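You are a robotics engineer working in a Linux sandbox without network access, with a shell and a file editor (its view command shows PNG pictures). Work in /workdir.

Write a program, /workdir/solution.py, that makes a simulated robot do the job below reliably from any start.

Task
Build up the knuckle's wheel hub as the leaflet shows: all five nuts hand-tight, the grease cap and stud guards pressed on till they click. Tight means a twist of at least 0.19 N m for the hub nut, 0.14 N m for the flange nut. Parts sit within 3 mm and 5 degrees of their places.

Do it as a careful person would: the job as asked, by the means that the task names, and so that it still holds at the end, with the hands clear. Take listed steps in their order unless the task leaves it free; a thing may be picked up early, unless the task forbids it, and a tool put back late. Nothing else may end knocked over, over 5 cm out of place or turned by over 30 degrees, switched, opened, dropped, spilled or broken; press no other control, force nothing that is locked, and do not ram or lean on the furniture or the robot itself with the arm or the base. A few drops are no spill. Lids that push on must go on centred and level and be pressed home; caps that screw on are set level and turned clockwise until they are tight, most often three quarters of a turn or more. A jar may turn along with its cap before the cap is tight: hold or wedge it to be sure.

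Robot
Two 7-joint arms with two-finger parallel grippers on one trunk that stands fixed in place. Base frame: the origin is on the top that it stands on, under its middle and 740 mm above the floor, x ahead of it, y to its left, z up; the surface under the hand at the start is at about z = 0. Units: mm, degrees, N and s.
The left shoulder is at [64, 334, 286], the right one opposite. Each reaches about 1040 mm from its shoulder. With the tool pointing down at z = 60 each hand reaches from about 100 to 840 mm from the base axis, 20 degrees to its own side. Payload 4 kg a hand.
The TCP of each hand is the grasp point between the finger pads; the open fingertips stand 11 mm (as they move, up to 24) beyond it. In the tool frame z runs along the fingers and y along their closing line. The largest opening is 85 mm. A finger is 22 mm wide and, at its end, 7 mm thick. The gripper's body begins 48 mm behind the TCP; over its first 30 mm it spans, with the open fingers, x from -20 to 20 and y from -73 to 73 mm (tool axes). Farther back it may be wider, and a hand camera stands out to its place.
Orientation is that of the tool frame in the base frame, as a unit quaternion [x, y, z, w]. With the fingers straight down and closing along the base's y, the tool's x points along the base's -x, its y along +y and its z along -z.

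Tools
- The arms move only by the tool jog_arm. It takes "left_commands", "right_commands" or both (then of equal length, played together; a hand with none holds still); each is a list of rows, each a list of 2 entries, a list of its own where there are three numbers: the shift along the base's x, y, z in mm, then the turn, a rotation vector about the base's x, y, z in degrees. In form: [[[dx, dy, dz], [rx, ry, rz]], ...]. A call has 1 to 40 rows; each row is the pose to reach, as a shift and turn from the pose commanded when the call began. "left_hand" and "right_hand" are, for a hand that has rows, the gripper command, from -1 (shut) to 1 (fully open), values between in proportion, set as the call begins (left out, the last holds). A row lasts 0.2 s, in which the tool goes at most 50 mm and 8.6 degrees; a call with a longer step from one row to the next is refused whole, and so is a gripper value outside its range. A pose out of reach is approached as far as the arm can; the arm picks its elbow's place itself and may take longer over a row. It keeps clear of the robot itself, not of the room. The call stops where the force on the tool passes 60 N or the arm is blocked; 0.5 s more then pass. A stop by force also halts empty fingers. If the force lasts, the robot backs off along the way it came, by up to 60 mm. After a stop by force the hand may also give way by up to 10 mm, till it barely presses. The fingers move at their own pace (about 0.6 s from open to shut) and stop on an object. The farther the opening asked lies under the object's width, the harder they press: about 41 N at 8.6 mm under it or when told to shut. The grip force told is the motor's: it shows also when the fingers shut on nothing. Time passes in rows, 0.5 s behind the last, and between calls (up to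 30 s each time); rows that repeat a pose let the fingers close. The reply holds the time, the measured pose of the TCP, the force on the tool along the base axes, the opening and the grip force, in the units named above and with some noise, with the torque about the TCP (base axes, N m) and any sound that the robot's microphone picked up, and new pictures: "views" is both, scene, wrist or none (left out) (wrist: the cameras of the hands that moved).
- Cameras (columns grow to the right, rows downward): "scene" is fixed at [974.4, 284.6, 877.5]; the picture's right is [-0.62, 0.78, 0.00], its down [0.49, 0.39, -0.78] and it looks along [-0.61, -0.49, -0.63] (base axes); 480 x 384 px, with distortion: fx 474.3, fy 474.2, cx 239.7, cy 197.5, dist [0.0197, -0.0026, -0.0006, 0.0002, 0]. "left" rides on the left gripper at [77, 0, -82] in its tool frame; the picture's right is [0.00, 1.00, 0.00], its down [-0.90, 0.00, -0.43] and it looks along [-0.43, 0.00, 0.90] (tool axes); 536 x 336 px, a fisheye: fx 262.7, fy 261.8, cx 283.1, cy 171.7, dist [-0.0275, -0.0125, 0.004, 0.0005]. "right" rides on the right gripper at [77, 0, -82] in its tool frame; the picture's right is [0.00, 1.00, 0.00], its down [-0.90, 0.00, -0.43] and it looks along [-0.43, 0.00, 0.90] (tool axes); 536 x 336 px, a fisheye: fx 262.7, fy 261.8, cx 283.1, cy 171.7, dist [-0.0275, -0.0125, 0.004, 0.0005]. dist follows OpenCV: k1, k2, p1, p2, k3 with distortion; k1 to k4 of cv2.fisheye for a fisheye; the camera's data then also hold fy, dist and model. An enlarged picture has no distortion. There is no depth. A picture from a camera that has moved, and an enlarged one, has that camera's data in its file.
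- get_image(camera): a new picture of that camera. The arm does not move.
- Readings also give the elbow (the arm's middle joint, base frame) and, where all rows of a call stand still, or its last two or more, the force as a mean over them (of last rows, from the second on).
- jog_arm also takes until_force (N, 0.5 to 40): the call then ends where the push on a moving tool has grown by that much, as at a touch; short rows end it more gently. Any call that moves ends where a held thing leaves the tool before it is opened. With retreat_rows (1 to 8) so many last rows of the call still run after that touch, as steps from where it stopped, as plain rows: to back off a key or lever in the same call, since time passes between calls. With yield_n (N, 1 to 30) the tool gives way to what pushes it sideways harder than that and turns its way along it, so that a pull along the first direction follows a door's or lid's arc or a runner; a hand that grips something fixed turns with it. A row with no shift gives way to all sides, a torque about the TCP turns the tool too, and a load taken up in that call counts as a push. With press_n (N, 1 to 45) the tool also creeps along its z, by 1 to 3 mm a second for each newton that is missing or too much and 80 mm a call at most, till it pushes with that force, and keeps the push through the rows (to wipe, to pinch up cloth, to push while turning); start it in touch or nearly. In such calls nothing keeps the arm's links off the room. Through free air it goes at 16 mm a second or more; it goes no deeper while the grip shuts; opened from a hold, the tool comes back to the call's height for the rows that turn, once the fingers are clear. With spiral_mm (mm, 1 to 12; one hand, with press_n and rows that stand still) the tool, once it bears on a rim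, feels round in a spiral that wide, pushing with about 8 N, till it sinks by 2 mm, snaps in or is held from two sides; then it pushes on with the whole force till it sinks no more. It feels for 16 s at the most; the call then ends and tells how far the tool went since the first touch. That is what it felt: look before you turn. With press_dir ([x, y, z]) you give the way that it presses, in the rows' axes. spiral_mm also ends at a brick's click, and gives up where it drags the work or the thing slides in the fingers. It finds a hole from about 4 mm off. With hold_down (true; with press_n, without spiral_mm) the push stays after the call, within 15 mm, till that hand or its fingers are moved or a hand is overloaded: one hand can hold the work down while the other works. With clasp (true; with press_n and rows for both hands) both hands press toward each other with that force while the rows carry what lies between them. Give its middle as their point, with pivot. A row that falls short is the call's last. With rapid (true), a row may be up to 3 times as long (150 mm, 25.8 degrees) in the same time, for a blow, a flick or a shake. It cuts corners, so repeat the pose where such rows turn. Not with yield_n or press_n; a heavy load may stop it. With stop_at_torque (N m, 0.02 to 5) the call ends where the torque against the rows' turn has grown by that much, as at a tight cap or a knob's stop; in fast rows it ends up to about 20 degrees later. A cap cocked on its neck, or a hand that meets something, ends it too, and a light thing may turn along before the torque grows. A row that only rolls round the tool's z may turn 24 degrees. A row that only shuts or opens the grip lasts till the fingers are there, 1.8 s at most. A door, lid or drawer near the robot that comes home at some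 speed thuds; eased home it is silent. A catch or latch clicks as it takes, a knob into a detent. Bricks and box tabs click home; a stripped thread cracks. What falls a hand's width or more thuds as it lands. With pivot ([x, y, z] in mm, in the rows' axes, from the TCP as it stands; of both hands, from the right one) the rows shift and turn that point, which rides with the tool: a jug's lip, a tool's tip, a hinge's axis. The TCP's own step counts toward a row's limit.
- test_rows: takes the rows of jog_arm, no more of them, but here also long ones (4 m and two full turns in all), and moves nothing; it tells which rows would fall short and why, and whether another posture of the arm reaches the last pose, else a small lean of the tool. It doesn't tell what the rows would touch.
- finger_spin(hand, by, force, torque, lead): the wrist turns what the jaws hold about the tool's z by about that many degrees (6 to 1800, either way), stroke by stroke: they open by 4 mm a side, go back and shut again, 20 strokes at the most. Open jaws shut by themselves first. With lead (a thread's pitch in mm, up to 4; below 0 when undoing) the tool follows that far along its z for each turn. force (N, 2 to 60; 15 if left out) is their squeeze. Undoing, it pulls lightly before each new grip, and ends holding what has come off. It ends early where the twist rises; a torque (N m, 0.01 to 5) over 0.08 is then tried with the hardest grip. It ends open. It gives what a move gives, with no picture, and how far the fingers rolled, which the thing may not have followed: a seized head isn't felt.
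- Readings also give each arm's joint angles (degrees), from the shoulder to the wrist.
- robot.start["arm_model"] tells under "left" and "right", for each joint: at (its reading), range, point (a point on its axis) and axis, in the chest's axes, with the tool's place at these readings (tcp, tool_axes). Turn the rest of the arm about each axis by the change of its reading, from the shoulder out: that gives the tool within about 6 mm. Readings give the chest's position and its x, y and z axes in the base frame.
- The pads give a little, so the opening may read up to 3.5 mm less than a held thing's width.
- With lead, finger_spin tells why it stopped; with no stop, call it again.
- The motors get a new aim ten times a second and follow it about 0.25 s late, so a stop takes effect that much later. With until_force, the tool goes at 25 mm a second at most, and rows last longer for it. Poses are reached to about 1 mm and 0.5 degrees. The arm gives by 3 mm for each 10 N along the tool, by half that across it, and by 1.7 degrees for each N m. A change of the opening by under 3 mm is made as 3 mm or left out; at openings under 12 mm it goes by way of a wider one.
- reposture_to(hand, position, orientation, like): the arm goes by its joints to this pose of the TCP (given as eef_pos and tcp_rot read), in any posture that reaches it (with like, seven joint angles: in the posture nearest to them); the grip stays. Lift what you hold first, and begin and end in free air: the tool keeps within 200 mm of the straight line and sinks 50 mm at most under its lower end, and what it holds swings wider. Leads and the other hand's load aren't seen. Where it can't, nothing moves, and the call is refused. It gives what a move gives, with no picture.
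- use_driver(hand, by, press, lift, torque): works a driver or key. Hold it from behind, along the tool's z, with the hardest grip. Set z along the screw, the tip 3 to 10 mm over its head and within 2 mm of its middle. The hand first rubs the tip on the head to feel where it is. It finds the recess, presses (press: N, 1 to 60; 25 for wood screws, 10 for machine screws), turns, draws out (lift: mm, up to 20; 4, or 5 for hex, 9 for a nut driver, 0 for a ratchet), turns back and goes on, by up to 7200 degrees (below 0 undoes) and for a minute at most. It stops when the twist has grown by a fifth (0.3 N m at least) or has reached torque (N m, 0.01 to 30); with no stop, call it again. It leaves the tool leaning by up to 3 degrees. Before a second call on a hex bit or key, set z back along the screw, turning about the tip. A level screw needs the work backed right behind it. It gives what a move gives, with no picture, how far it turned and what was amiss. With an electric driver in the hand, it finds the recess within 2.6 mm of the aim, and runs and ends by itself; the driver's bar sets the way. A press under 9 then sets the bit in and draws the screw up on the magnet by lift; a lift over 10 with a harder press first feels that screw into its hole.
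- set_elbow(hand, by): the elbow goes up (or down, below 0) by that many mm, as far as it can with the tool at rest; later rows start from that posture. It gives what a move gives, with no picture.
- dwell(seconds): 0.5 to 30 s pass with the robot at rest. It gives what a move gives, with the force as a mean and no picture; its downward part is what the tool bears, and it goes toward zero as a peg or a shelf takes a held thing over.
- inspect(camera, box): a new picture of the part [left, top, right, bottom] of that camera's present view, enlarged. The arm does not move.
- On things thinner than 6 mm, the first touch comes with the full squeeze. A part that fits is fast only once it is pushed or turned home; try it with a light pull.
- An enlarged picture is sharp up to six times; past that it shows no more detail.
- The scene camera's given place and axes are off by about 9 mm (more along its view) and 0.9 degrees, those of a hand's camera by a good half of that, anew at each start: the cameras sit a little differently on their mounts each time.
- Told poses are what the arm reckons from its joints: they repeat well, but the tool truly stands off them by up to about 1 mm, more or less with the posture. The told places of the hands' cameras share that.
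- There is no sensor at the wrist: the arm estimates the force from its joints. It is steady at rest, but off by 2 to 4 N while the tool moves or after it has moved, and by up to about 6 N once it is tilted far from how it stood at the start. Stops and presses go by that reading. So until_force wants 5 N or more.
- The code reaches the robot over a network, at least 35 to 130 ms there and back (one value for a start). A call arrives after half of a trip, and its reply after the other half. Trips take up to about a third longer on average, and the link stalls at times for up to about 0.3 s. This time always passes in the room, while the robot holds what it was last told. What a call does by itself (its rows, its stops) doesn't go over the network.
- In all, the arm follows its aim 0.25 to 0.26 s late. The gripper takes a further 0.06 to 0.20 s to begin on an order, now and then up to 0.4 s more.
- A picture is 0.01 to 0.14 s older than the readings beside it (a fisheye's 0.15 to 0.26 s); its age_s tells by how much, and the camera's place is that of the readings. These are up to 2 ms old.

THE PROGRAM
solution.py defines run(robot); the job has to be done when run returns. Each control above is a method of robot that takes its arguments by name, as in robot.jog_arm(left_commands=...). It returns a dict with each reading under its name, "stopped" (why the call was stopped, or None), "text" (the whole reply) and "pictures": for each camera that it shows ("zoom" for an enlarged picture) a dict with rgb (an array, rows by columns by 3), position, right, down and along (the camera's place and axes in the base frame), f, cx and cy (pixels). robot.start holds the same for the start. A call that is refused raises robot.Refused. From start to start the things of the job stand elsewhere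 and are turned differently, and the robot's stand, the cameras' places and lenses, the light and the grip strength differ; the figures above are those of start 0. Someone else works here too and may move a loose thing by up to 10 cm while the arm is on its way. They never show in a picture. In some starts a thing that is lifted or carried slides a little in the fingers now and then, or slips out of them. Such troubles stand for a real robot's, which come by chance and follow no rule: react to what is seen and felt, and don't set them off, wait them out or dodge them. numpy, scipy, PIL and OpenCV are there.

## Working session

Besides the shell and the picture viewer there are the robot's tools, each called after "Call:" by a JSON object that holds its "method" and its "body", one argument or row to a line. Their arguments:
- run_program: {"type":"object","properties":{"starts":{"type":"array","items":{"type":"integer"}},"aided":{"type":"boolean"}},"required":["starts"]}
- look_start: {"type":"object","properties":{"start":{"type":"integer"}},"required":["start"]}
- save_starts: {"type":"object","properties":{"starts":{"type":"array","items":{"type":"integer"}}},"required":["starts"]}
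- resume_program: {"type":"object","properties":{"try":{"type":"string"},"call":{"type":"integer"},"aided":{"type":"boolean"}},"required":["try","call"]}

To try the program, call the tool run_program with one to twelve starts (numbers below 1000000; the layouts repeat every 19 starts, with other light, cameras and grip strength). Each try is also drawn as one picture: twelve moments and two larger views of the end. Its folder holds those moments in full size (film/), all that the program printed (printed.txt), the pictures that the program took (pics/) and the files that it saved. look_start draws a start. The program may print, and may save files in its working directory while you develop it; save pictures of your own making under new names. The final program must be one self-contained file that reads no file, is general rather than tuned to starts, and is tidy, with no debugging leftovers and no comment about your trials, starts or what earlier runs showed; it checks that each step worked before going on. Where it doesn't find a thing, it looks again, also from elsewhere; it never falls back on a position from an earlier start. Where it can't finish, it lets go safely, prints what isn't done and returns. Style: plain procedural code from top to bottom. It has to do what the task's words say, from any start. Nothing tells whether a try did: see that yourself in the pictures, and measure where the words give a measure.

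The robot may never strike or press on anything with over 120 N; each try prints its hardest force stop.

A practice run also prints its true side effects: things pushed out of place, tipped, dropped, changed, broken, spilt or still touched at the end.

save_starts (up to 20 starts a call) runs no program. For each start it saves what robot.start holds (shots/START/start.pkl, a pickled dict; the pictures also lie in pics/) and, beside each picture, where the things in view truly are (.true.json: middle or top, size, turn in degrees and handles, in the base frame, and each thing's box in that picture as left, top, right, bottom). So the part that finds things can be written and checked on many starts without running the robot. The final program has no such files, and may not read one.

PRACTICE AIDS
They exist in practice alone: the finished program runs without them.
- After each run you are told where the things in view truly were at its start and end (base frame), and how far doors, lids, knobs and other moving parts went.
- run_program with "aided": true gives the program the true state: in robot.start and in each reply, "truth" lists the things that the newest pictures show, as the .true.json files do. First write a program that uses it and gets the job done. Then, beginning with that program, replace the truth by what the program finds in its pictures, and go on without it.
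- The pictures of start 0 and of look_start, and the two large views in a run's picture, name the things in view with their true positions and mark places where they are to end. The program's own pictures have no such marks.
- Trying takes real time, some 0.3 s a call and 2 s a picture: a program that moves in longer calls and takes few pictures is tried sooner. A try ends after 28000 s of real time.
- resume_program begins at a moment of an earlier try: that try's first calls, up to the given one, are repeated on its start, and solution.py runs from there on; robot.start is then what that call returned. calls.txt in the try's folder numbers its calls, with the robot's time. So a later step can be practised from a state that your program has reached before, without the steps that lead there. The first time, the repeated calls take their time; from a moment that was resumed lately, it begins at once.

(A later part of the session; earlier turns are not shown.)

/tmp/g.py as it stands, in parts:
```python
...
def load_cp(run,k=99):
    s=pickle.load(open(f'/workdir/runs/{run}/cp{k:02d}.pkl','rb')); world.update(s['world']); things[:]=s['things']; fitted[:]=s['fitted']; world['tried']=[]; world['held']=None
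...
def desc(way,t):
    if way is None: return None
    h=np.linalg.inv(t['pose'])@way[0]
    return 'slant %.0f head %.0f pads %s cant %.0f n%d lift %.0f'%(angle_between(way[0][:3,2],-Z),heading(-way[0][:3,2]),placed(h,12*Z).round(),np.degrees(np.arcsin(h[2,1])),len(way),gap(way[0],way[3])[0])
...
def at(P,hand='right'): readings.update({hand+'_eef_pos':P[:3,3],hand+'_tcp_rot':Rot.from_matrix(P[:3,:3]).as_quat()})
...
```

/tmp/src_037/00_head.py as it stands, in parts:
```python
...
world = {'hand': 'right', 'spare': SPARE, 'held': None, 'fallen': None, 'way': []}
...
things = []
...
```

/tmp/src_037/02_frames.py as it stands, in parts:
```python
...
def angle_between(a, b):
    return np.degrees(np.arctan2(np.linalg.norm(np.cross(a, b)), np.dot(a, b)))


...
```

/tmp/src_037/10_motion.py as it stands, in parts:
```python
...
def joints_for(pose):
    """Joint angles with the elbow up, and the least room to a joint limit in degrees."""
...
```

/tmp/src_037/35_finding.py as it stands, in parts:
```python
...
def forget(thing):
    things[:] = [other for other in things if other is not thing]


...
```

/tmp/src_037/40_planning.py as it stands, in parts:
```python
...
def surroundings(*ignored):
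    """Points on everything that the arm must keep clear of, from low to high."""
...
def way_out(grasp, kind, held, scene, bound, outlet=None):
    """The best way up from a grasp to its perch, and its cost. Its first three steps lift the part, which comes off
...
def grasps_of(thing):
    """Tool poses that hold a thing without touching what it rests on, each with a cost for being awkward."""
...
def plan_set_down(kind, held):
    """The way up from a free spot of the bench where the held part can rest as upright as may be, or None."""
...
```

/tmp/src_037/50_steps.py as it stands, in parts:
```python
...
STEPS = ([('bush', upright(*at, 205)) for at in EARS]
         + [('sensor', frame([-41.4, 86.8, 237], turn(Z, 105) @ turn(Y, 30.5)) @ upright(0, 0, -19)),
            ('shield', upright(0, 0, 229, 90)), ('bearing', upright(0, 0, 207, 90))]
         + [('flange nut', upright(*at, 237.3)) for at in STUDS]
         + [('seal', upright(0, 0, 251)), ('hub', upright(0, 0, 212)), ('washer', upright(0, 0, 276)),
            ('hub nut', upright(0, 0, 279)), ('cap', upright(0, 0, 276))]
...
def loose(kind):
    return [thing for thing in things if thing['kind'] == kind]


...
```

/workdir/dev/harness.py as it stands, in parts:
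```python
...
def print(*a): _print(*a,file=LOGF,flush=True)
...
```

```bash
cd /workdir; cat src/35_finding.py; cat dev/tr.sh dev/ev.sh; ls runs/037_start1018 | head -20; grep -n "hub" runs/037_start1018/trace.txt | head -60
```

```text
# ---------------------------------------------------------------- finding the loose things

LARGE = ('shield', 'bearing', 'hub')
SEARCHES = [('grey', LARGE), ('grey', ('cap', 'flange nut') + FIXTURES), ('bright', ('washer',)),
            ('gold', ('bush', 'hub nut', 'guard')), ('red', ('seal',)), ('blue', ('sensor',))]


def bench_under(view, pixels):
    """Where the rays through the pixels meet the bench."""
    camera = view['pose']
    rays = np.concatenate([(pixels - view['centre']) / view['f'], np.ones_like(pixels[..., :1])], -1) @ camera[:3, :3].T
    return camera[:2, 3] + rays[..., :2] * camera[2, 3] / np.maximum(-rays[..., 2:], 0.3)


def pixels_of(view):
    rows, columns = view['rgb'].shape[:2]
    return np.stack(np.meshgrid(np.arange(columns), np.arange(rows)), -1).astype(float)


def hues(view):
    """Redness, yellowness and brightness of each pixel."""
    return view['tone'] @ np.array([[1, 0, 1 / 3], [-1, 1, 1 / 3], [0, -1, 1 / 3]], np.float32)


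def blocked(view):
    """The pixels in which the bench is out of sight for good."""
    spots = bench_under(view, pixels_of(view))
    beyond = ((spots < BENCH[0]) | (spots > BENCH[1])).any(2)
    bodies = [(KNUCKLE, world['knuckle']), (SPINDLE, world['knuckle']), (TRUNK, np.eye(4))]
    bodies += [(SHAPES[part['kind']], part['pose']) for part in fitted]
    return np.any([beyond, view['fingers']] + [shape_mask(view, *body) for body in bodies], 0)


def learn_wood(view):
    """Takes the bench's colour as the measure for all other colours."""
    world['wood'] = np.median(hues(view)[~blocked(view) & ~shape_mask(view, PLATE, world['knuckle'])], 0)


def colours(view):
    if 'colours' not in view:
        red, yellow, bright = (hues(view) - world['wood']).transpose(2, 0, 1)
        grey = (yellow < -0.09) & (yellow > -0.45) & (red > -0.3)
        view['colours'] = {'grey': grey, 'bright': grey & (bright > -0.22),
                           'gold': (yellow > 0.13) & (red < 0.35), 'yellow': yellow > 0.4,
                           'red': (red > 0.2) & (yellow < 0.2), 'blue': yellow < -0.42, 'glare': bright > 0.18}
    return view['colours']


def turn_step(shape):
    """A turn small enough for matching the outline of a thing."""
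    return np.clip(700 / shape['size'].max(), 6, 20)


def resting_axes(shape, tilt):
    """The ways in which a thing can lie at a tilt."""
    period = shape['period'] if tilt % 180 == 0 else 360
    count = max(1, round(period / turn_step(shape)))
    return [turn(Z, yaw) @ turn(Y, tilt) for yaw in np.linspace(0, period, count, False)]


def laid(shape, axes, spot, level):
    """The pose of a thing that rests at that level with its middle over the spot."""
    return frame([*(spot - (axes @ shape['middle'])[:2]), level - (shape['hull'] @ axes[2]).min()], axes)


def end_for_end(shape, pose):
    return pose @ frame(shape['size'][2] * Z, FLIP)


def stencil(shape, pose, eye, cell):
    """The thing's outline as the eye sees it on the bench, weighted against a band round it, and its corner."""
    points = placed(pose, np.vstack([shape['painted'], shape['skin'][shape['skin'][:, 2] >= shape.get('bare', 0)]]))
    flat = eye[:2] + (points[:, :2] - eye[:2]) * eye[2] / (eye[2] - points[:, 2:])
    corner = flat.min(0) - 2 * cell
    cells = np.round((flat - corner) / cell).astype(int)
    inner = np.zeros(cells.max(0) + 3, np.uint8)
    inner[cells[:, 0], cells[:, 1]] = 1
    inner = cv2.morphologyEx(inner, cv2.MORPH_CLOSE, np.ones((3, 3)))
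    band = cv2.dilate(inner, np.ones((5, 5))) - inner
    return (inner / inner.sum() - band / band.sum()).astype(np.float32), corner


def likeness(view, shape, axes, spot, level, signs, cell, half):
    """The pose within half of the spot whose outline best matches the signed colour mask, and how well (up to 1)."""
    eye = view['pose'][:3, 3]
    pose = laid(shape, axes, spot, level)
    weights, corner = stencil(shape, pose, eye, cell)
    count = int(half / cell)
    low = corner - count * cell
    to_view = np.array([[view['f'], 0, view['centre'][0]], [0, view['f'], view['centre'][1]], [0, 0, 1]]) @ view['pose'][:3, :3].T
    patch = cv2.warpPerspective(signs, to_view @ np.c_[cell * Y, cell * X, [*low, 0] - eye],
                                (weights.shape[1] + 2 * count, weights.shape[0] + 2 * count), flags=cv2.WARP_INVERSE_MAP | 1)
    scores = cv2.matchTemplate(patch, weights, cv2.TM_CCORR)
    best = np.array(np.unravel_index(scores.argmax(), scores.shape))
    shrink = 1 - placed(pose, shape['middle'])[2] / eye[2]
    return shifted(pose, [*((best - count) * cell * shrink), 0]), float(scores.max())


def level_at(spot):
    """The height on which a thing with its middle over the spot rests."""
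    for thing in things:
        level, radius = SHELVES.get(thing['kind'], (0, 0))
        if np.linalg.norm(thing['pose'][:2, 3] - spot) < radius:
            return level
    return 10.0 * solid_at(PLATE, placed(np.linalg.inv(world['knuckle']), [[*spot, 5]]))[0]


def level_under(thing):
    return level_at(placed(thing['pose'], SHAPES[thing['kind']]['middle'])[:2])


def outline_match(view, shape, pose, hidden):
    """How well the thing's colour fills its outline and ends there, up to 1."""
    scale = view['f'] / np.linalg.norm(placed(pose, shape['middle']) - view['pose'][:3, 3])
    lumps = [placed(pose, lump) for lump in shape['lumps'] if lump[:, 2].max() > shape.get('bare', 0)]
    band = outline_mask(view, lumps, int(1 + 2.5 * scale)) & ~outline_mask(view, lumps, 1) & ~hidden
    colour = colours(view)[shape['colour']]
    unknown = hidden | colours(view)['glare'] & ~colour
    filled = lookup(np.where(unknown, np.nan, colour), project(view, placed(pose, shape['painted'])), np.nan)
    return np.nansum(filled) / (np.isfinite(filled).sum() + 1) - (colour & band).sum() / (band.sum() + 1)


def share_in_sight(view, shape, pose, hidden):
    return 1 - lookup(hidden, project(view, placed(pose, shape['filling'][::5])), True).mean()


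def snapped(view, shape, pose, hidden):
    """The pose nearby, shifted and turned a little, at which the edges of a large thing agree best."""
    side = np.cross(Z, pose[:3, 2])
    tilts = (-10, -5, 0, 5, 10) if np.linalg.norm(side) > 0.2 else (0,)
    spins = [yaw * Z + 0.8 * tilt * side + roll * pose[:3, 2] for yaw in (-8, -4, 0, 4, 8) for tilt in tilts for roll in tilts]
    return sweep(view, shape, pose, grid([0, 0], 10, 1.25), hidden, spins)[0][0]


def rummage(view, shape, ground, half, hidden):
    """The likeliest poses of a fallen part within half of a point that it rests on, by its edges, however it leans."""
    pixel, step = min(2.5, shape['size'].max() / 25), turn_step(shape)
    small, mask = reduced(view, hidden, max(1, pixel * view['f'] / np.linalg.norm(ground - view['pose'][:3, 3])))
    guesses = []
    for axes in [axes for tilt in shape['rests'] for axes in resting_axes(shape, tilt)]:
        guesses += zip(*sweep(small, shape, laid(shape, axes, ground[:2], ground[2]), disc(half, 1.4 * pixel), mask, disc(33, step), 4))
    spins, fits = list(product((-0.4 * step, 0, 0.4 * step), repeat=3)), []
    for pose, _ in sorted(guesses, key=lambda guess: -guess[1])[:30]:
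        pose = sweep(view, shape, pose, disc(2 * pixel, pixel / 3), hidden, spins, 1)[0][0]
        for reach in (2 * pixel, pixel):
            pose, agreement = fit(view, shape, pose, [2, 2, 6, 5, 5, 5], hidden, reach)
        fits.append((agreement * min(1, share_in_sight(view, shape, pose, hidden) / 0.7), pose))
    return [pose for _, pose in sorted(fits, key=lambda result: -result[0])[:8]]


def examine(view, kind, pose, hidden):
    """Fits a resting thing to the view. Its score is about 1.6 where it is right and under 1.25 where it is wrong."""
    shape = SHAPES[kind]
    tilt = angle_between(pose[:3, 2], Z)
    play = [4, 4, 4, 8, 8, 10] if 5 < tilt < 175 else [4, 4, 0.2 if kind in FIXTURES else 2, 0.3, 0.3, 10]
    pose, agreement = fit(view, shape, pose, play, hidden, 3.0)
    shown = share_in_sight(view, shape, pose, hidden)
    distance = np.linalg.norm(placed(pose, shape['middle']) - view['pose'][:3, 3])
    outline = outline_match(view, shape, pose, hidden)
    return dict(kind=kind, pose=pose, score=agreement + outline - 0.08 * (tilt > 5), outline=outline,
                shown=shown, sharpness=shown ** 3 / distance)


def guesses_for(view, kind, blob, hidden):
    """The likeliest poses of a thing of that kind in a blob of its colour, one or two for each way to rest."""
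    shape, eye = SHAPES[kind], view['pose'][:3, 3]
    spots = bench_under(view, np.argwhere(blob)[:, ::-1].astype(float))
    extent = np.ptp(spots, axis=0).max()
    if extent < 0.6 * shape['size'][:2].max():
        return []
    spot = eye[:2] + ((spots.min(0) + spots.max(0)) / 2 - eye[:2]) * (1 - shape['size'][2] / 2 / eye[2])
    cell = max(1.5, shape['size'].max() / 40)
    signs = np.where(hidden, 0, (blob & colours(view)[shape['colour']]) - 0.5).astype(np.float32)
    signs = cv2.GaussianBlur(signs, (0, 0), 0.3 * cell * view['f'] / eye[2])
    guesses = []
    for tilt in shape['rests']:
        rough = [likeness(view, shape, axes, spot, 0.0, signs, cell, extent / 2) for axes in resting_axes(shape, tilt)]
        for pose, _ in sorted(rough, key=lambda guess: -guess[1])[:3]:
            middle = placed(pose, shape['middle'])[:2]
            guesses.append(likeness(view, shape, pose[:3, :3], middle, level_at(middle) * (kind in GRIPS), signs, cell, 10))
    best = max(score for _, score in guesses)
    poses = [pose for pose, score in guesses if score > max(0.38, best - 0.15)]
    poses += [end_for_end(shape, pose) for pose in poses if kind == 'guard']
    if kind in LARGE + FIXTURES:
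        poses = [snapped(view, shape, pose, hidden) for pose in poses]
    if kind in LARGE and kind == world['fallen'] and best > 0.2:
        poses += rummage(view, shape, np.r_[spot, 0], 35, hidden)[:3]
    return poses


def blobs_of(view, colour, hidden):
    mask = cv2.morphologyEx((colours(view)[colour] & ~hidden).astype(np.uint8), cv2.MORPH_OPEN, np.ones((4, 4)))
    count, labels, sizes, _ = cv2.connectedComponentsWithStats(cv2.dilate(mask, np.ones((3, 3))))
    least = 130 * (view['f'] / view['pose'][2, 3]) ** 2
    return [labels == k for k in range(1, count) if sizes[k, cv2.CC_STAT_AREA] > least]


def explain(view, blob, kinds, hidden, rivals=()):
    """The thing that accounts for most of a blob, or None."""
    found = [examine(view, kind, pose, hidden) for kind in kinds for pose in guesses_for(view, kind, blob, hidden)]
    return max([thing for thing in [*found, *rivals] if thing['score'] > 1.3 and thing['shown'] > 0.6], default=None,
               key=lambda thing: (thing['score'] - 1.2) * thing['shown']
               * np.sqrt(shape_mask(view, SHAPES[thing['kind']], thing['pose']).sum()))


def forget(thing):
    things[:] = [other for other in things if other is not thing]


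def top_of(thing):
    return placed(thing['pose'], SHAPES[thing['kind']]['hull'])[:, 2].max()


def overlap(thing, other):
    """The share of a thing that lies inside another one."""
    points = placed(np.linalg.inv(other['pose']) @ thing['pose'], SHAPES[thing['kind']]['filling'][::5])
    return solid_at(SHAPES[other['kind']], points).mean()


def covered(view, kinds):
    """What is out of sight or already accounted for, when things of these kinds are sought."""
    hidden = view['blocked'].copy()
    for thing in things:
        if thing['kind'] in LARGE + kinds or not (kinds == LARGE or thing['kind'] in FIXTURES + ('washer',)):
            hidden |= shape_mask(view, SHAPES[thing['kind']], thing['pose'])
    return hidden


def check_known(view):
    """Drops the things that are no longer where they were, and looks anew at those that now show more sharply."""
    hidden = view['blocked']
    for thing in sorted(things, key=top_of, reverse=True):
        shape = SHAPES[thing['kind']]
        if share_in_sight(view, shape, thing['pose'], hidden) > 0.75:
            starts = [thing['pose']] + sweep(view, shape, thing['pose'], grid([0, 0], 5, 0.5), hidden, keep=1)[0]
            again = max((examine(view, thing['kind'], pose, hidden) for pose in starts), key=lambda seen: seen['score'])
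            sharper = again['sharpness'] > 1.1 * thing['sharpness']
            if again['score'] < (0.8 if thing['kind'] in FIXTURES else 1.1) and (sharper or again['outline'] < 0.25):
                forget(thing)
                continue
            if sharper or again['score'] > thing['score'] + 0.15:
                kinds = next(kinds for _, kinds in SEARCHES if thing['kind'] in kinds)
                blob = shape_mask(view, shape, again['pose'], 8) & ~hidden
                thing.update(explain(view, blob, kinds, hidden, [again]) or {})
        mouths = [placed(thing['pose'], lumps_of(hole)[0][24:]) for hole in shape['holes'] if thing['kind'] in FIXTURES]
        hidden = hidden | shape_mask(view, SHAPES[thing['kind']], thing['pose']) & ~outline_mask(view, mouths, 0)


def take_stock(view):
    """Brings the list of things up to date with a view."""
    view['blocked'] = blocked(view)
    check_known(view)
    for colour, kinds in SEARCHES:
        blobs = blobs_of(view, colour, covered(view, kinds))
        while blobs:
            blob = blobs.pop()
            thing = explain(view, blob, kinds, covered(view, kinds))
            if thing and all(overlap(thing, other) < 0.25 or other['score'] < thing['score'] for other in things):
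                things[:] = [other for other in things if overlap(other, thing) < 0.25] + [thing]
                blobs += blobs_of(view, colour, covered(view, kinds) | ~blob)
#!/bin/bash
# tr.sh run [from-pattern] [to-pattern]
sed -n "/${2:-.}/,/${3:-NEVER}/p" /workdir/runs/$1/trace.txt | grep -v "^ .*File\|^  *[~^]" | sed "s/the force on the tool changed by as much as was asked.*/FORCE/; s/ (right hand)//; s/'right_hand'/rh/; s/jog_ar/j/; s/  */ /g; s/\[ /[/g; s/ \]/]/g" | cut -c1-190
#!/bin/bash
# ev.sh run... : events per step
for r in "$@"; do echo "== $r"; python3 - /workdir/runs/$r/trace.txt <<'PY'
import sys,re
out=[];cur=None
for l in open(sys.argv[1]):
    m=re.match(r'=== step (\d+) call (\d+) wall \d+ ?(.*)',l)
    if m: cur=[f'{m[1]} {m[3]} @{m[2]}:']; out.append(cur); continue
    if cur is None:
        cur=['prep']; out.append(cur)
    if 'PICK' in l: cur.append('p')
    if l.startswith('Going on'):
        t=l.split(': ',1)[1].strip()
        cur.append('SLIP' if 'left the tool' in t else '['+re.sub(r'the (bush|sensor|shield|bearing|flange nut|seal|hub nut|hub|washer|cap|guard) ?','',t)[:42]+']')
    if 'REFUSED' in l: cur.append('REFUSED')
    if 'thud' in l: cur.append('thud')
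    if 'spiral' in l: cur.append('s')
    if re.match(r'\d+ jog_ar L',l) and 'L' not in cur[-1:]: cur.append('L')
    if 'ONSEAT' in l:
        m=re.search(r'array\(\[(.*)\]\)\) q (.*)',l); cur.append('('+','.join(x.strip() for x in m[1].split(','))+')' if m else '(none)')
for c in out:
    if len(c)>3 or (len(c)==3 and c[1]!='p'): print('  ',' '.join(c)[:600])
PY
done
calls.txt
cp00.pkl
cp01.pkl
cp02.pkl
cp03.pkl
cp04.pkl
cp05.pkl
cp06.pkl
cp07.pkl
cp08.pkl
cp09.pkl
cp10.pkl
cp99.pkl
film
film.png
pics
printed.txt
solution.py
trace.txt
v0005.png
29:   NEW hub holder [215.2 -63.9  -0. ] tilt 0 s 1.51
58:   NEW hub [ 299.1 -111.1   15.4] tilt 54 s 1.44
81:   NEW hub nut [196.2 171.8  -0.2] tilt 0 s 1.86
480:=== step 10 call 383 wall 2120 hub
491:   PICK hub [ 299.1 -111.1   15.4] yaw -130.7 axis [-39.  -24.7] tilt 54 slant 33 askew 85
501:   INHAND hub shift [ -2.7  -0.4 -19.3] turn [ 0.6 49.  -0.4] rel [-12.1 195.9  62.6] yaw 10.0 axis [-42.4 -36.4] q 0.72
513:   GONE hub [335.4 189.7  99.2]
514:   NEW hub [321.8 213.4  76.8] tilt 180 s 1.55
531:   PICK hub [321.8 214.7  78. ] yaw -150.1 axis [-0.1  0.1] tilt 180 slant 50 askew 130
540:   INHAND hub shift [-0.2  0.2 -0.2] turn [-0.1 -0.1 -0.5] rel [  5.4 513.4 105.7] yaw -149.5 axis [0. 0.] q 0.67
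555:   PICK hub [335.  215.7  78.8] yaw -164.7 axis [-0.2  0.3] tilt 180 slant 50 askew 130
565:   INHAND hub shift [ 0.4 -0.2  0.2] turn [-0.1 -0.1 -0.1] rel [ 19.7 514.6 105.7] yaw -164.7 axis [ 0.  -0.1] q 0.66
580:   PICK hub [334.2 215.   76.5] yaw -179.3 axis [-0.6  0.4] tilt 179 slant 51 askew 130
590:   INHAND hub shift [-0.2  0.1 -0.1] turn [-0.   0.  -0.3] rel [ 19.8 514.2 106.1] yaw -179.2 axis [ 0.2 -0. ] q 0.59
605:   PICK hub [333.7 216.6  77.1] yaw 164.8 axis [-0.4  0.4] tilt 179 slant 51 askew 130
615:   INHAND hub shift [ 0.5 -0.   0.4] turn [ 0. -0. -0.] rel [ 20.8 515.1 107.3] yaw -105.0 axis [-0.6 -0.1] q 0.57
630:   PICK hub [334.1 215.7  77.6] yaw -120.0 axis [-0.4  0.4] tilt 179 slant 51 askew 130
639:   INHAND hub shift [ 0.6 -0.3  0.4] turn [-0.1 -0.1  0.3] rel [ 18.8 515.5 105.8] yaw -120.3 axis [ 0.  -0.4] q 0.62
658:   PICK hub [ 361.4 -584.5   77.8] yaw 134.9 axis [0.3 0.3] tilt 180 slant 50 askew 130
669:   INHAND hub shift [ 0.6 -0.4  0.2] turn [-0.3 -0.3  0.2] rel [  46.8 -282.7  107. ] yaw 134.5 axis [-0.7 -0.1] q 0.62
684:   PICK hub [ 359.7 -585.    77. ] yaw -150.1 axis [0.2 0.2] tilt 180 slant 50 askew 130
693:   INHAND hub shift [ 0.4 -0.   0.2] turn [-0.2 -0.1 -0.2] rel [  44.9 -283.8  107.1] yaw -150.3 axis [-0.1  0.2] q 0.62
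709:   PICK hub [ 309.6 -660.8   77.9] yaw -165.0 axis [0.2 0.1] tilt 180 slant 50 askew 130
718:   INHAND hub shift [ 0.3 -0.1  0.2] turn [-0.   0.   0.1] rel [  -4.5 -359.3  107.5] yaw -164.9 axis [ 0.1 -0.1] q 0.61
734:   PICK hub [ 309.2 -660.5   77.6] yaw 179.8 axis [0.  0.3] tilt 180 slant 50 askew 130
743:   INHAND hub shift [ 0.5 -0.3  0.2] turn [-0.1 -0.2  0.2] rel [  -5.4 -359.6  106.9] yaw -90.2 axis [-0.1 -0.2] q 0.61
759:   PICK hub [ 234.7 -660.3   77.9] yaw -105.1 axis [0.1 0.1] tilt 180 slant 50 askew 130
768:   INHAND hub shift [ 0.5 -0.2  0.4] turn [-0.2  0.1  0.1] rel [ -79.1 -359.9  106.8] yaw -104.9 axis [-0.2  0.4] q 0.68
783:   PICK hub [ 235.2 -685.1   77.4] yaw -104.8 axis [0.1 0.2] tilt 180 slant 50 askew 130
792:   INHAND hub shift [ 0.3 -0.2  0.1] turn [-0.1 -0.1  0.2] rel [ -78.1 -385.1  106.6] yaw -104.7 axis [-0.1  0. ] q 0.62
812:RuntimeError: the hub could not be fitted
817:RuntimeError: the hub could not be fitted
819:failed in step hub 2154.7
```

```bash
cd /workdir; sed -n 480,545p runs/037_start1018/trace.txt | cut -c1-220; for r in runs/03*_start*; do echo "$r $(grep -A0 'PICK hub \[' $r/trace.txt | sed 's/.*tilt/tilt/' | head -4 | tr '\n' ';')"; done | grep -v "^[^ ]* tilt [0-3] [^;]*;$"
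```

```text
=== step 10 call 383 wall 2120 hub
384 jog_ar 3  t1440 [ 376.8 -305.   429.9] F [-0.9  0.  -1.4] op 65.9 0 q3 -10 
385 repost 0  t1444 [315.1 -96.9 430.5] F [-0.8  0.1 -0.5] op 65.9 0 q3 -4 
386 jog_ar 9  t1446 [314.8 -98.6 138.7] F [-0.8  0.5  0.6] op 65.9 0 q3 -2 
387 look
388 jog_ar 8  t1450 [314.2 -97.4 429.6] F [-1.1  0.3 -0.9] op 65.9 0 q3 -4 
389 jog_ar 4  t1452 [306.5 -93.8 430. ] F [-0.7 -0.1 -0.1] op 65.9 0 q3 -6 
390 jog_ar 5  t1453 [295.  -90.5 430.5] F [-0.3  0.6  0.2] op 65.9 0 q3 -9 
391 jog_ar 9  t1456 [295.6 -90.8 138. ] F [ 0.2 -0.6  0.1] op 65.9 0 q3 -6 
392 look
393 jog_ar 8  t1463 [294.9 -91.1 430.1] F [-0.7  1.6 -0.3] op 65.9 0 q3 -9 
   PICK hub [ 299.1 -111.1   15.4] yaw -130.7 axis [-39.  -24.7] tilt 54 slant 33 askew 85
394 jog_ar 6  t1470 [328.3 -36.  430.7] F [-1.2  0.4 -1.4] op 65.9 0 q3 -3 
395 jog_ar 7  t1472 [364.  28. 430.] F [-1.2 -0.1  1. ] op 65.9 0 q3 4 
396 jog_ar 17 {'right_hand': 0.69} t1476 [296.  -59.3 103. ] F [-0.3  0.9 -0.5] op 72.0 0 q3 3 
397 look
398 jog_ar 6  t1484 [ 292.1 -114.5   49.1] F [-0.1  1.7  0.8] op 72.0 0 q3 4 
399 jog_ar 3 {'until_force': 14} t1485 [ 291.7 -113.3   30.4] F [0.5 2.3 0.4] op 72.0 0 q3 4 
400 jog_ar 1 {'right_hand': -1.0} t1487 [ 291.7 -113.5   30.4] F [0.5 2.1 0.5] op 35.7 26 q3 4 
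401 jog_ar 3  t1489 [ 292.1 -114.1   59.9] F [-0.7  2.  -4. ] op 35.7 26 q3 3 
402 look
   INHAND hub shift [ -2.7  -0.4 -19.3] turn [ 0.6 49.  -0.4] rel [-12.1 195.9  62.6] yaw 10.0 axis [-42.4 -36.4] q 0.72
403 jog_ar 12  t1496 [298.6 -55.3 119.4] F [-1.1  0.6 -5.7] op 35.7 25 q3 -8 
404 jog_ar 7  t1498 [310.3  19.2 114.6] F [-0.4 -0.1 -6.6] op 35.3 24 q3 -26 
405 set_el 0 {'by': 200} t1499 [310.3  19.  115.1] F [-1.2 -0.2 -5.3] op 35.3 24 q3 -20 
406 jog_ar 8  t1502 [336.3 190.4  91.3] F [-0.7  0.4 -5.7] op 34.9 24 q3 -40 
407 jog_ar 8 {'until_force': 8} t1503 [336.1 189.3  83.8] F [-1.3  0.3 -3.9] op 34.9 24 q3 -40 stopped in row 4 (right hand): the force on the tool changed by as much as was asked; the commanded pose now lies on the row'
408 jog_ar 1 {'right_hand': 0.65} t1504 [334.9 189.2  83.9] F [-1.5  0.4  1.6] op 70.3 0 q3 -41 
409 set_el 0 {'by': 200} t1507 [335.  189.2  83.8] F [-1.6 -0.4  1.6] op 70.3 0 q3 -6 
410 jog_ar 23  t1512 [419.5 -26.8 430. ] F [-1.6  0.7 -0.7] op 70.3 0 q3 20 
411 repost 0  t1524 [289.8  80.3 430.5] F [-0.9  0.8  0.1] op 70.3 0 q3 1 
412 jog_ar 7  t1526 [339.4 169.2 221.7] F [-0.9 -0.2  0.4] op 70.3 0 q3 2 
413 look
   GONE hub [335.4 189.7  99.2]
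   NEW hub [321.8 213.4  76.8] tilt 180 s 1.55
414 jog_ar 6  t1532 [289.6  80.9 429.4] F [-2.   0.5  0.2] op 70.3 0 q3 2 
415 jog_ar 4  t1534 [290.7  78.2 431.8] F [-1.5  0.2 -0.6] op 70.3 0 q3 -3 
416 jog_ar 5  t1535 [294.8  77.8 429.5] F [-0.5  0.8  0.1] op 70.3 0 q3 -9 
417 jog_ar 8  t1538 [355.7 183.1 222.2] F [-0.6  0.  -0.4] op 70.3 0 q3 -10 
418 look
419 jog_ar 7  t1540 [293.6  76.5 430.6] F [-1.1  0.2 -0.9] op 70.3 0 q3 -11 
420 jog_ar 4  t1542 [284.5  82.8 430.3] F [-1.2  0.4 -0.1] op 70.3 0 q3 -6 
421 jog_ar 5  t1544 [273.3  89.2 430.5] F [-0.6  0.3 -0.3] op 70.3 0 q3 0 
422 jog_ar 8  t1546 [325.4 193.3 199.9] F [-2.6 -0.2  0.1] op 70.3 0 q3 1 
423 look
424 jog_ar 7  t1551 [273.8  89.  428.8] F [-1.3 -0.4 -0.2] op 70.3 0 q3 1 
425 jog_ar 4  t1553 [275.2  87.8 430.8] F [-1.5  0.9 -1.4] op 70.3 0 q3 -4 
426 jog_ar 5  t1554 [277.5  85.7 429.9] F [-1.1  0.1  0.2] op 70.3 0 q3 -10 
427 jog_ar 8  t1557 [342.9 206.9 200.3] F [-1.7  1.1 -0.2] op 70.3 0 q3 -8 
428 look
429 jog_ar 7  t1559 [277.3  85.9 430.5] F [-0.9  0.   0.3] op 70.3 0 q3 -11 
   PICK hub [321.8 214.7  78. ] yaw -150.1 axis [-0.1  0.1] tilt 180 slant 50 askew 130
430 jog_ar 4  t1563 [398.1  -3.4 430.1] F [-0.8  0.4  0. ] op 70.3 0 q3 -5 
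431 jog_ar 19 {'right_hand': 0.69} t1567 [331.  176.9 130.6] F [-1.8  0.   1. ] op 70.3 0 q3 -15 
432 look
433 jog_ar 6  t1574 [327.4 211.5  71.6] F [-0.8  1.1  1.1] op 70.3 0 q3 -17 
434 jog_ar 3 {'until_force': 14} t1576 [327.4 211.6  50.7] F [-0.3  0.5  2. ] op 70.3 0 q3 -17 
435 jog_ar 1 {'right_hand': -1.0} t1577 [327.5 211.5  51.8] F [-0.4  1.4  1.6] op 35.9 26 q3 -17 
436 jog_ar 3  t1578 [326.8 212.   80.5] F [-0.9  1.7 -4.5] op 35.9 25 q3 -17 
437 look
   INHAND hub shift [-0.2  0.2 -0.2] turn [-0.1 -0.1 -0.5] rel [  5.4 513.4 105.7] yaw -149.5 axis [0. 0.] q 0.67
438 jog_ar 6  t1581 [340.7 212.2  82. ] F [-1.5  0.5 -3.5] op 35.9 26 q3 -17 
439 jog_ar 8 {'until_force': 8} t1583 [339.9 211.9  52.1] F [-0.6 -0.5  2.6] op 35.9 26 q3 -17 
440 jog_ar 1 {'right_hand': 0.65} t1585 [339.9 211.9  52.2] F [-0.4  0.9  1.6] op 70.3 0 q3 -17 
441 jog_ar 15  t1589 [366.  101.8 225.8] F [-0.6 -0.8  0.2] op 70.3 0 q3 -8 
442 jog_ar 11  t1592 [414.3 -21.3 430.7] F [-1.1  0.8 -0.4] op 70.3 0 q3 -1 
runs/030_start78 
runs/031_start88 
runs/032_start100 
runs/032_start102 
runs/032_start104 
runs/032_start105 
runs/032_start108 
runs/032_start109 
runs/032_start133 tilt 0 slant 0 askew 0;--;tilt 0 slant 0 askew 0;--;
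runs/032_start97 
runs/032_start98 
runs/033_start141 
runs/033_start142 tilt 53 slant 33 askew 85;--;tilt 57 slant 47 askew 10;
runs/033_start144 
runs/033_start145 tilt 59 slant 44 askew 100;--;tilt 57 slant 47 askew 10;--;
runs/033_start146 
runs/033_start148 tilt 0 slant 10 askew 10;--;tilt 0 slant 0 askew 0;--;
runs/033_start150 tilt 0 slant 0 askew 0;--;tilt 59 slant 34 askew 90;--;
runs/033_start151 tilt 0 slant 10 askew 10;--;tilt 0 slant 0 askew 0;
runs/034_start1000 tilt 59 slant 44 askew 100;--;tilt 57 slant 47 askew 10;--;
runs/034_start1006 
runs/034_start1007 tilt 0 slant 0 askew 0;--;tilt 0 slant 0 askew 0;
runs/034_start1008 tilt 0 slant 0 askew 0;--;tilt 0 slant 0 askew 0;
runs/035_start0 
runs/036_start0 
runs/036_start1 
runs/036_start3 
runs/037_start1016 tilt 54 slant 33 askew 85;--;tilt 57 slant 52 askew 5;--;
runs/037_start1018 tilt 54 slant 33 askew 85;--;tilt 180 slant 50 askew 130;--;
runs/037_start1019 tilt 59 slant 44 askew 100;--;tilt 56 slant 29 askew 85;--;
```

```bash
cd /workdir; for r in runs/0*_start*; do if [ -f $r/trace.txt ] && grep -q 'PICK hub \[.*tilt [4-7][0-9] ' $r/trace.txt; then echo "== $r"; grep -A14 'PICK hub \[.*tilt [4-7][0-9] ' $r/trace.txt | grep "PICK hub \[\|INHAND hub s" | cut -c1-170 | head -8; fi; done
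```

```text
== runs/021_start30
   PICK hub [ 296.7 -112.3   14.1] yaw -130.9 axis [-38.2 -24.4] tilt 52 slant 39 askew 90
== runs/021_start31
   PICK hub [228.9   3.3  14.8] yaw 107.8 axis [-14.8  46.5] tilt 58 slant 33 askew 25
   INHAND hub shift [ 0.5 -0.   0.2] turn [ 0.   1.1 -0. ] rel [-86.7 304.3  44.4] yaw 107.6 axis [-14.9  46. ] q 0.26
   PICK hub [279.3 245.5  16.5] yaw -30.0 axis [ 41.6 -24.5] tilt 57 slant 47 askew 10
   INHAND hub shift [0.8 0.  0.4] turn [-0.1  0.4  0. ] rel [-36.4 546.7  46.4] yaw -29.5 axis [ 41.8 -24.7] q 0.17
   PICK hub [ 380.9 -659.9   14.8] yaw 97.6 axis [-5.8 47.8] tilt 57 slant 27 askew 30
   INHAND hub shift [ 0.  -0.1  0.2] turn [ 0.1 -0.3 -0.2] rel [  67.  -358.7   43.8] yaw 98.1 axis [-6.2 47.4] q 0.20
   PICK hub [ 347.  -552.1   17.3] yaw -110.4 axis [-18.7 -45.2] tilt 59 slant 49 askew 10
   PICK hub [ 345.9 -561.8   14.5] yaw -57.5 axis [ 26.  -40.4] tilt 57 slant 47 askew 10
== runs/022_start47
   PICK hub [ 212.9 -113.7   12.3] yaw -77.1 axis [ 21.5 -39.5] tilt 52 slant 49 askew 100
   INHAND hub shift [-0.2 -1.3 -0.5] turn [ 0.   0.3 -1.7] rel [-102.9  187.    13.4] yaw -77.9 axis [ 23.  -39.3] q 0.27
   PICK hub [ 332.7 -576.3   14.7] yaw 33.4 axis [41.4 23.8] tilt 57 slant 47 askew 10
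   INHAND hub shift [ 0.2 -0.1  0.2] turn [-0.  -0.4  0.1] rel [   9.  -279.5   29.7] yaw 29.1 axis [0.9 0.7] q 0.59
== runs/022_start49
   PICK hub [ 298.8 -112.5   14.1] yaw -130.5 axis [-39.  -24.5] tilt 53 slant 52 askew 105
   INHAND hub shift [ 0.3 -0.2 -0.1] turn [-0.1 -0.4 -0. ] rel [-16.5 187.2  16.4] yaw -131.6 axis [-39.2 -24.8] q 0.45
   PICK hub [ 369.4 -588.6   16.6] yaw 60.1 axis [23.7 41.4] tilt 56 slant 11 askew 45
   INHAND hub shift [ 0.1 -0.8 -1.1] turn [-0.2 -7.9  1. ] rel [  50.7 -295.9   30.4] yaw 60.0 axis [4.4 6.3] q 0.75
== runs/026_start69
   PICK hub [230.3   4.   13.3] yaw 107.4 axis [-14.4  45.3] tilt 56 slant 26 askew 30
   INHAND hub shift [-4.9 -0.3 -3.4] turn [ 0.2 -5.9  0.3] rel [-81.6 290.4  29.9] yaw 107.7 axis [-1.7  6.2] q 0.79
== runs/028_start85
   PICK hub [ 212.6 -114.3   12.1] yaw -77.4 axis [ 21.7 -39.4] tilt 52 slant 35 askew 85
   INHAND hub shift [-0.3  0.3 -0.5] turn [-0.   0.3  0.4] rel [-101.5  185.5   12.8] yaw -77.4 axis [ 21.2 -39.8] q 0.41
   PICK hub [ 306.6 -576.    14.9] yaw 30.4 axis [41.5 24.1] tilt 57 slant 47 askew 10
   INHAND hub shift [1.3 0.1 1.6] turn [-0.1 -0.2  0.1] rel [ -11.  -275.9   13.9] yaw 31.0 axis [41.6 23.8] q 0.56
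== runs/028_start87
   PICK hub [ 299.9 -110.7   14.2] yaw -131.0 axis [-38.9 -24.9] tilt 54 slant 33 askew 85
   INHAND hub shift [-1.4  0.1  0.2] turn [ 0.   1.8 -0. ] rel [-17.2 188.7  45. ] yaw -128.3 axis [-39.9 -25.7] q 0.63
   PICK hub [ 281.9 -600.9   15.3] yaw 30.1 axis [41.6 24. ] tilt 57 slant 42 askew 15
   INHAND hub shift [-0.6 -0.  -0.2] turn [-0.  -0.8  0.3] rel [ -33.6 -300.6   16.2] yaw 29.4 axis [42.5 24.4] q 0.64
== runs/028_start88
   PICK hub [229.4   2.1  15.7] yaw 108.0 axis [-14.8  46.6] tilt 59 slant 44 askew 100
   INHAND hub shift [-0.2  0.1 -0.2] turn [-0.1 -0.1 -0.3] rel [-85.9 301.4  15.6] yaw 107.6 axis [-15.   46.4] q 0.56
   PICK hub [ 331.7 -577.1   17.8] yaw 3.8 axis [41.6 23.8] tilt 57 slant 47 askew 10
   PICK hub [ 339.6 -579.1   15.6] yaw 20.8 axis [45.6 17.8] tilt 59 slant 49 askew 10
   INHAND hub shift [ 0.8 -0.   0.5] turn [0.  0.3 0.1] rel [  23.9 -276.9   13.9] yaw 21.3 axis [45.4 17.6] q 0.64
== runs/032_start133
   PICK hub [299.5  -0.5  15.8] yaw -146.6 axis [-40.9 -27.2] tilt 59 slant 43 askew 100
   INHAND hub shift [ 0.2 -0.1 -0.9] turn [ 0.2  1.9 -0.1] rel [-15.5 300.2  16.4] yaw -147.2 axis [-41.4 -28.2] q 0.43
   PICK hub [ 332.2 -576.2   18.2] yaw 3.6 axis [41.5 23.8] tilt 57 slant 47 askew 10
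   PICK hub [ 337.9 -578.3   15.1] yaw 22.2 axis [45.5 18.7] tilt 59 slant 49 askew 10
   INHAND hub shift [ 1.  -0.1  0.5] turn [ 0.2  0.8 -0. ] rel [  24.6 -276.8   14. ] yaw 22.9 axis [45.1 18.2] q 0.62
== runs/033_start142
   PICK hub [ 211.6 -113.6   13.8] yaw -77.9 axis [ 21.9 -40.4] tilt 53 slant 33 askew 85
   INHAND hub shift [0.1 0.4 1. ] turn [ 0.  -1.2  0.5] rel [-102.8  186.2   14.3] yaw -77.4 axis [ 21.2 -39.8] q 0.46
   PICK hub [ 306.9 -576.6   13.9] yaw 30.3 axis [41.7 23.9] tilt 57 slant 47 askew 10
   INHAND hub shift [ 1.  -0.   0.6] turn [-0.   0.6 -0.1] rel [  -9.1 -277.9   14.3] yaw 30.7 axis [41.9 24.3] q 0.61
== runs/033_start145
   PICK hub [228.7   3.7  14. ] yaw 108.0 axis [-15.2  46.5] tilt 59 slant 44 askew 100
   INHAND hub shift [0.3 0.5 1.2] turn [-0.2  2.3 -0.7] rel [-85.2 304.9  14.7] yaw 108.0 axis [-15.3  45.4] q 0.46
   PICK hub [ 306.7 -576.9   18.2] yaw 4.1 axis [41.5 23.7] tilt 57 slant 47 askew 10
   PICK hub [ 307.6 -576.8   14.8] yaw 21.8 axis [45.4 18.3] tilt 59 slant 49 askew 10
   INHAND hub shift [1.7 0.  1. ] turn [-0.1  0.8 -0.1] rel [  -5.7 -278.1   15.6] yaw 21.2 axis [44.8 18.1] q 0.62
== runs/033_start148
   PICK hub [405.7  24.7  14.7] yaw -58.4 axis [ 24.9 -42.2] tilt 59 slant 44 askew 15
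   INHAND hub shift [-0.5  0.  -0.2] turn [-0.2 -0.6  0.1] rel [ 90.8 323.3  15.6] yaw -58.0 axis [ 25.1 -42. ] q 0.69
== runs/033_start150
   PICK hub [239.5 237.8  16.4] yaw -127.5 axis [-29.7 -39. ] tilt 59 slant 34 askew 90
   INHAND hub shift [ 0.7  0.1 -2.2] turn [-0.   6.  -0.1] rel [-74.7 487.9  44.3] yaw -126.3 axis [-32.5 -40.3] q 0.62
   PICK hub [412.8 174.4  18.5] yaw 175.8 axis [-41.4  23.7] tilt 56 slant 29 askew 85
   PICK hub [398.6 169.3  14.7] yaw 161.8 axis [-46.3  15.5] tilt 58 slant 27 askew 85
   INHAND hub shift [-2.1  0.1 -1.4] turn [-0.   4.1  0. ] rel [ 81.5 420.   46.1] yaw 160.5 axis [-48.1  16.3] q 0.60
   PICK hub [412.6 173.3  16.6] yaw 149.6 axis [-41.4  23.8] tilt 57 slant 28 askew 85
   INHAND hub shift [-0.1  0.1 -0.4] turn [-0.   4.1  0.1] rel [ 96.6 423.1  45.7] yaw 149.1 axis [-43.1  25.1] q 0.56
   PICK hub [413.4 173.3  16.4] yaw 149.5 axis [-41.6  24.1] tilt 57 slant 28 askew 85
== runs/034_start1000
   PICK hub [229.4   2.4  16. ] yaw 107.9 axis [-15.1  46.5] tilt 59 slant 44 askew 100
   INHAND hub shift [-0.1 -0.1 -0.2] turn [ 0.  -0.1  0. ] rel [-86.1 301.9  16. ] yaw 107.0 axis [-14.7  46.4] q 0.59
   PICK hub [ 332.1 -600.1   19.1] yaw 3.8 axis [41.5 24.1] tilt 57 slant 47 askew 10
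   PICK hub [ 336.9 -601.3   15.7] yaw 22.8 axis [45.1 19.1] tilt 59 slant 49 askew 10
   INHAND hub shift [ 1.2 -0.1  0.9] turn [0.2 0.3 0. ] rel [  24.4 -301.3   15. ] yaw 22.8 axis [44.8 19. ] q 0.66
   INHAND hub shift [-0.1  0.  -0. ] turn [-0. -0.  0.] rel [  0.2   0.1 299.6] yaw -0.1 axis [ 0.1 -0.2] q 0.66
== runs/037_start1016
   PICK hub [ 211.2 -112.6   13.9] yaw -78.5 axis [ 21.7 -40.6] tilt 54 slant 33 askew 85
   INHAND hub shift [0.3 0.3 0.8] turn [ 0.1 -0.6  0.5] rel [-104.   186.7   14.5] yaw -78.3 axis [ 21.3 -40.6] q 0.43
   PICK hub [ 307.2 -576.2   14.1] yaw 29.7 axis [41.6 24.2] tilt 57 slant 52 askew 5
   INHAND hub shift [-0.6  0.1  0. ] turn [-0.2 -1.1  0. ] rel [  -7.7 -276.7   18.6] yaw 29.4 axis [42.2 24.8] q 0.63
   PICK hub [ 344.6 -563.7   13.6] yaw -136.8 axis [-36.3 -32.8] tilt 59 slant 49 askew 10
   PICK hub [ 344.  -564.6   15.7] yaw -136.8 axis [-36.2 -32.5] tilt 58 slant 48 askew 10
   PICK hub [ 343.6 -564.8   15.5] yaw -136.9 axis [-36.  -32.5] tilt 58 slant 48 askew 10
   INHAND hub shift [-0.8  0.1 -0.4] turn [-0.3 -0.4  0.1] rel [  28.8 -262.    17. ] yaw -137.0 axis [-36.4 -32.5] q 0.61
== runs/037_start1018
   PICK hub [ 299.1 -111.1   15.4] yaw -130.7 axis [-39.  -24.7] tilt 54 slant 33 askew 85
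   INHAND hub shift [ -2.7  -0.4 -19.3] turn [ 0.6 49.  -0.4] rel [-12.1 195.9  62.6] yaw 10.0 axis [-42.4 -36.4] q 0.72
== runs/037_start1019
   PICK hub [228.9   2.9  15. ] yaw 107.9 axis [-15.2  46.6] tilt 59 slant 44 askew 100
   INHAND hub shift [-0.4  0.   1.4] turn [-0.3  2.2 -0.1] rel [-85.7 303.1  14.4] yaw 108.2 axis [-14.4  45.8] q 0.46
   PICK hub [438.  199.6  19.1] yaw 124.7 axis [-41.3  23.8] tilt 56 slant 29 askew 85
   PICK hub [438.4 209.   16.4] yaw 148.6 axis [-41.7  25.6] tilt 59 slant 26 askew 85
   INHAND hub shift [-1.9 -0.1  2. ] turn [-0.   1.6 -0.1] rel [122.  509.1  45.1] yaw 148.8 axis [-42.5  26.3] q 0.55
   PICK hub [332.6 231.6  15.2] yaw -29.9 axis [ 41.5 -24.2] tilt 57 slant 47 askew 10
   INHAND hub shift [-0.4 -0.1  0. ] turn [ 0.1 -0.9  0.2] rel [ 17.6 532.3  16.3] yaw -30.6 axis [ 43.  -23.8] q 0.61
   INHAND hub shift [ 1.7 -0.   0.8] turn [-0.   1.2 -0.1] rel [ -0.3  -1.2 299. ] yaw -89.7 axis [-0.   0.9] q 0.59
```

```bash
cd /workdir; export OMP_NUM_THREADS=1 OPENBLAS_NUM_THREADS=1; cat dev/build.py; cat /tmp/sub.py; cat > /tmp/t1.py <<'E'
exec(open('/tmp/g.py').read())
import time
load_cp('037_start1018',99); world['spare']=4.0; world['hand']='right'
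t=loose('hub')[0]; print(t['pose'].round(2))
seat=world['knuckle']@STEPS[10][1]
sc=surroundings(t)
for lean in (110,115,120,125):
    n=0;ok=0;best=(99,)
    for c,g in grasps_of(t):
        held=np.linalg.inv(g)@t['pose']
        if abs(angle_between(held[:3,2],-Z)-lean)>1: continue
        n+=1
        if joints_for(g)[1]<4: continue
        w,tc=way_out(g,'hub',held,sc,10)
        if w: 
            ok+=1
            if c+tc<best[0]: best=(c+tc,c,w,held)
    print(lean,n,ok,best[:2], desc(best[2],t) if ok else None)
    if ok:
        at(best[2][3]); forget(t); t0=time.time(); w=plan_set_down('hub',best[3]); things.append(t)
        print('   set down', None if w is None else (angle_between((w[0]@best[3])[:3,2],Z), w[0][:3,3].round(), angle_between(w[0][:3,2],-Z)), time.time()-t0)
E
python3 /tmp/t1.py
```

```text
import sys,glob,base64,zlib,argparse
ap=argparse.ArgumentParser(); ap.add_argument('--cp'); ap.add_argument('--last',default='len(STEPS)'); ap.add_argument('--skip',default=''); ap.add_argument('--final',action='store_true'); ap.add_argument('--extra')
a=ap.parse_args()
s=''.join(open(f).read() for f in sorted(glob.glob('/workdir/src/*.py')))
if a.final: s=''.join(l for l in s.splitlines(True) if "world['agreement']" not in l)
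if not a.final:
    s+=open('/workdir/dev/harness.py').read()
    s+=f"RESUME={base64.b64encode(zlib.compress(open(a.cp,'rb').read())).decode() if a.cp else None!r}\nLAST={a.last}\nSKIP=[{a.skip}]\n"
    if a.extra: s+=open(a.extra).read()
open('/workdir/solution.py','w').write(s); compile(s,'s','exec'); print(len(s.split('\n')),'lines')
def sub(p,pairs):
    p='/workdir/'+p
    s=open(p).read()
    for a,b in pairs:
        assert s.count(a)>=1,(p,a)
        s=s.replace(a,b)
    open(p,'w').write(s)
def between(p,a,b,new):
    p='/workdir/'+p
    s=open(p).read(); i=s.index(a); j=s.index(b,i) if b else len(s)
    open(p,'w').write(s[:i]+new+s[j:])
[[   0.5    -0.86    0.    234.13]
 [  -0.86   -0.5     0.   -760.31]
 [   0.     -0.     -1.     77.71]
 [   0.      0.      0.      1.  ]]
110 0 0 (99,) None
115 144 34 (np.float64(7.480018080543156), np.float64(7.47604349966179)) slant 65 head 15 pads [-1.  4. 32.] cant 0 n30 lift 30
   set down (np.float64(180.0), array([ 242., -760.,   49.]), np.float64(65.00000000000001)) 0.6583986282348633
120 144 65 (np.float64(7.096684750178921), np.float64(7.092710169297555)) slant 60 head 15 pads [-1.  4. 32.] cant 0 n29 lift 30
   set down (np.float64(180.0), array([ 241., -760.,   50.]), np.float64(60.000000000000036)) 0.7520818710327148
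125 144 68 (np.float64(6.711286795163294), np.float64(6.711286795163294)) slant 55 head 45 pads [ 1.  4. 33.] cant 0 n29 lift 30
   set down (np.float64(180.0), array([ 240., -757.,   50.]), np.float64(54.999999999999986)) 0.10033464431762695
```

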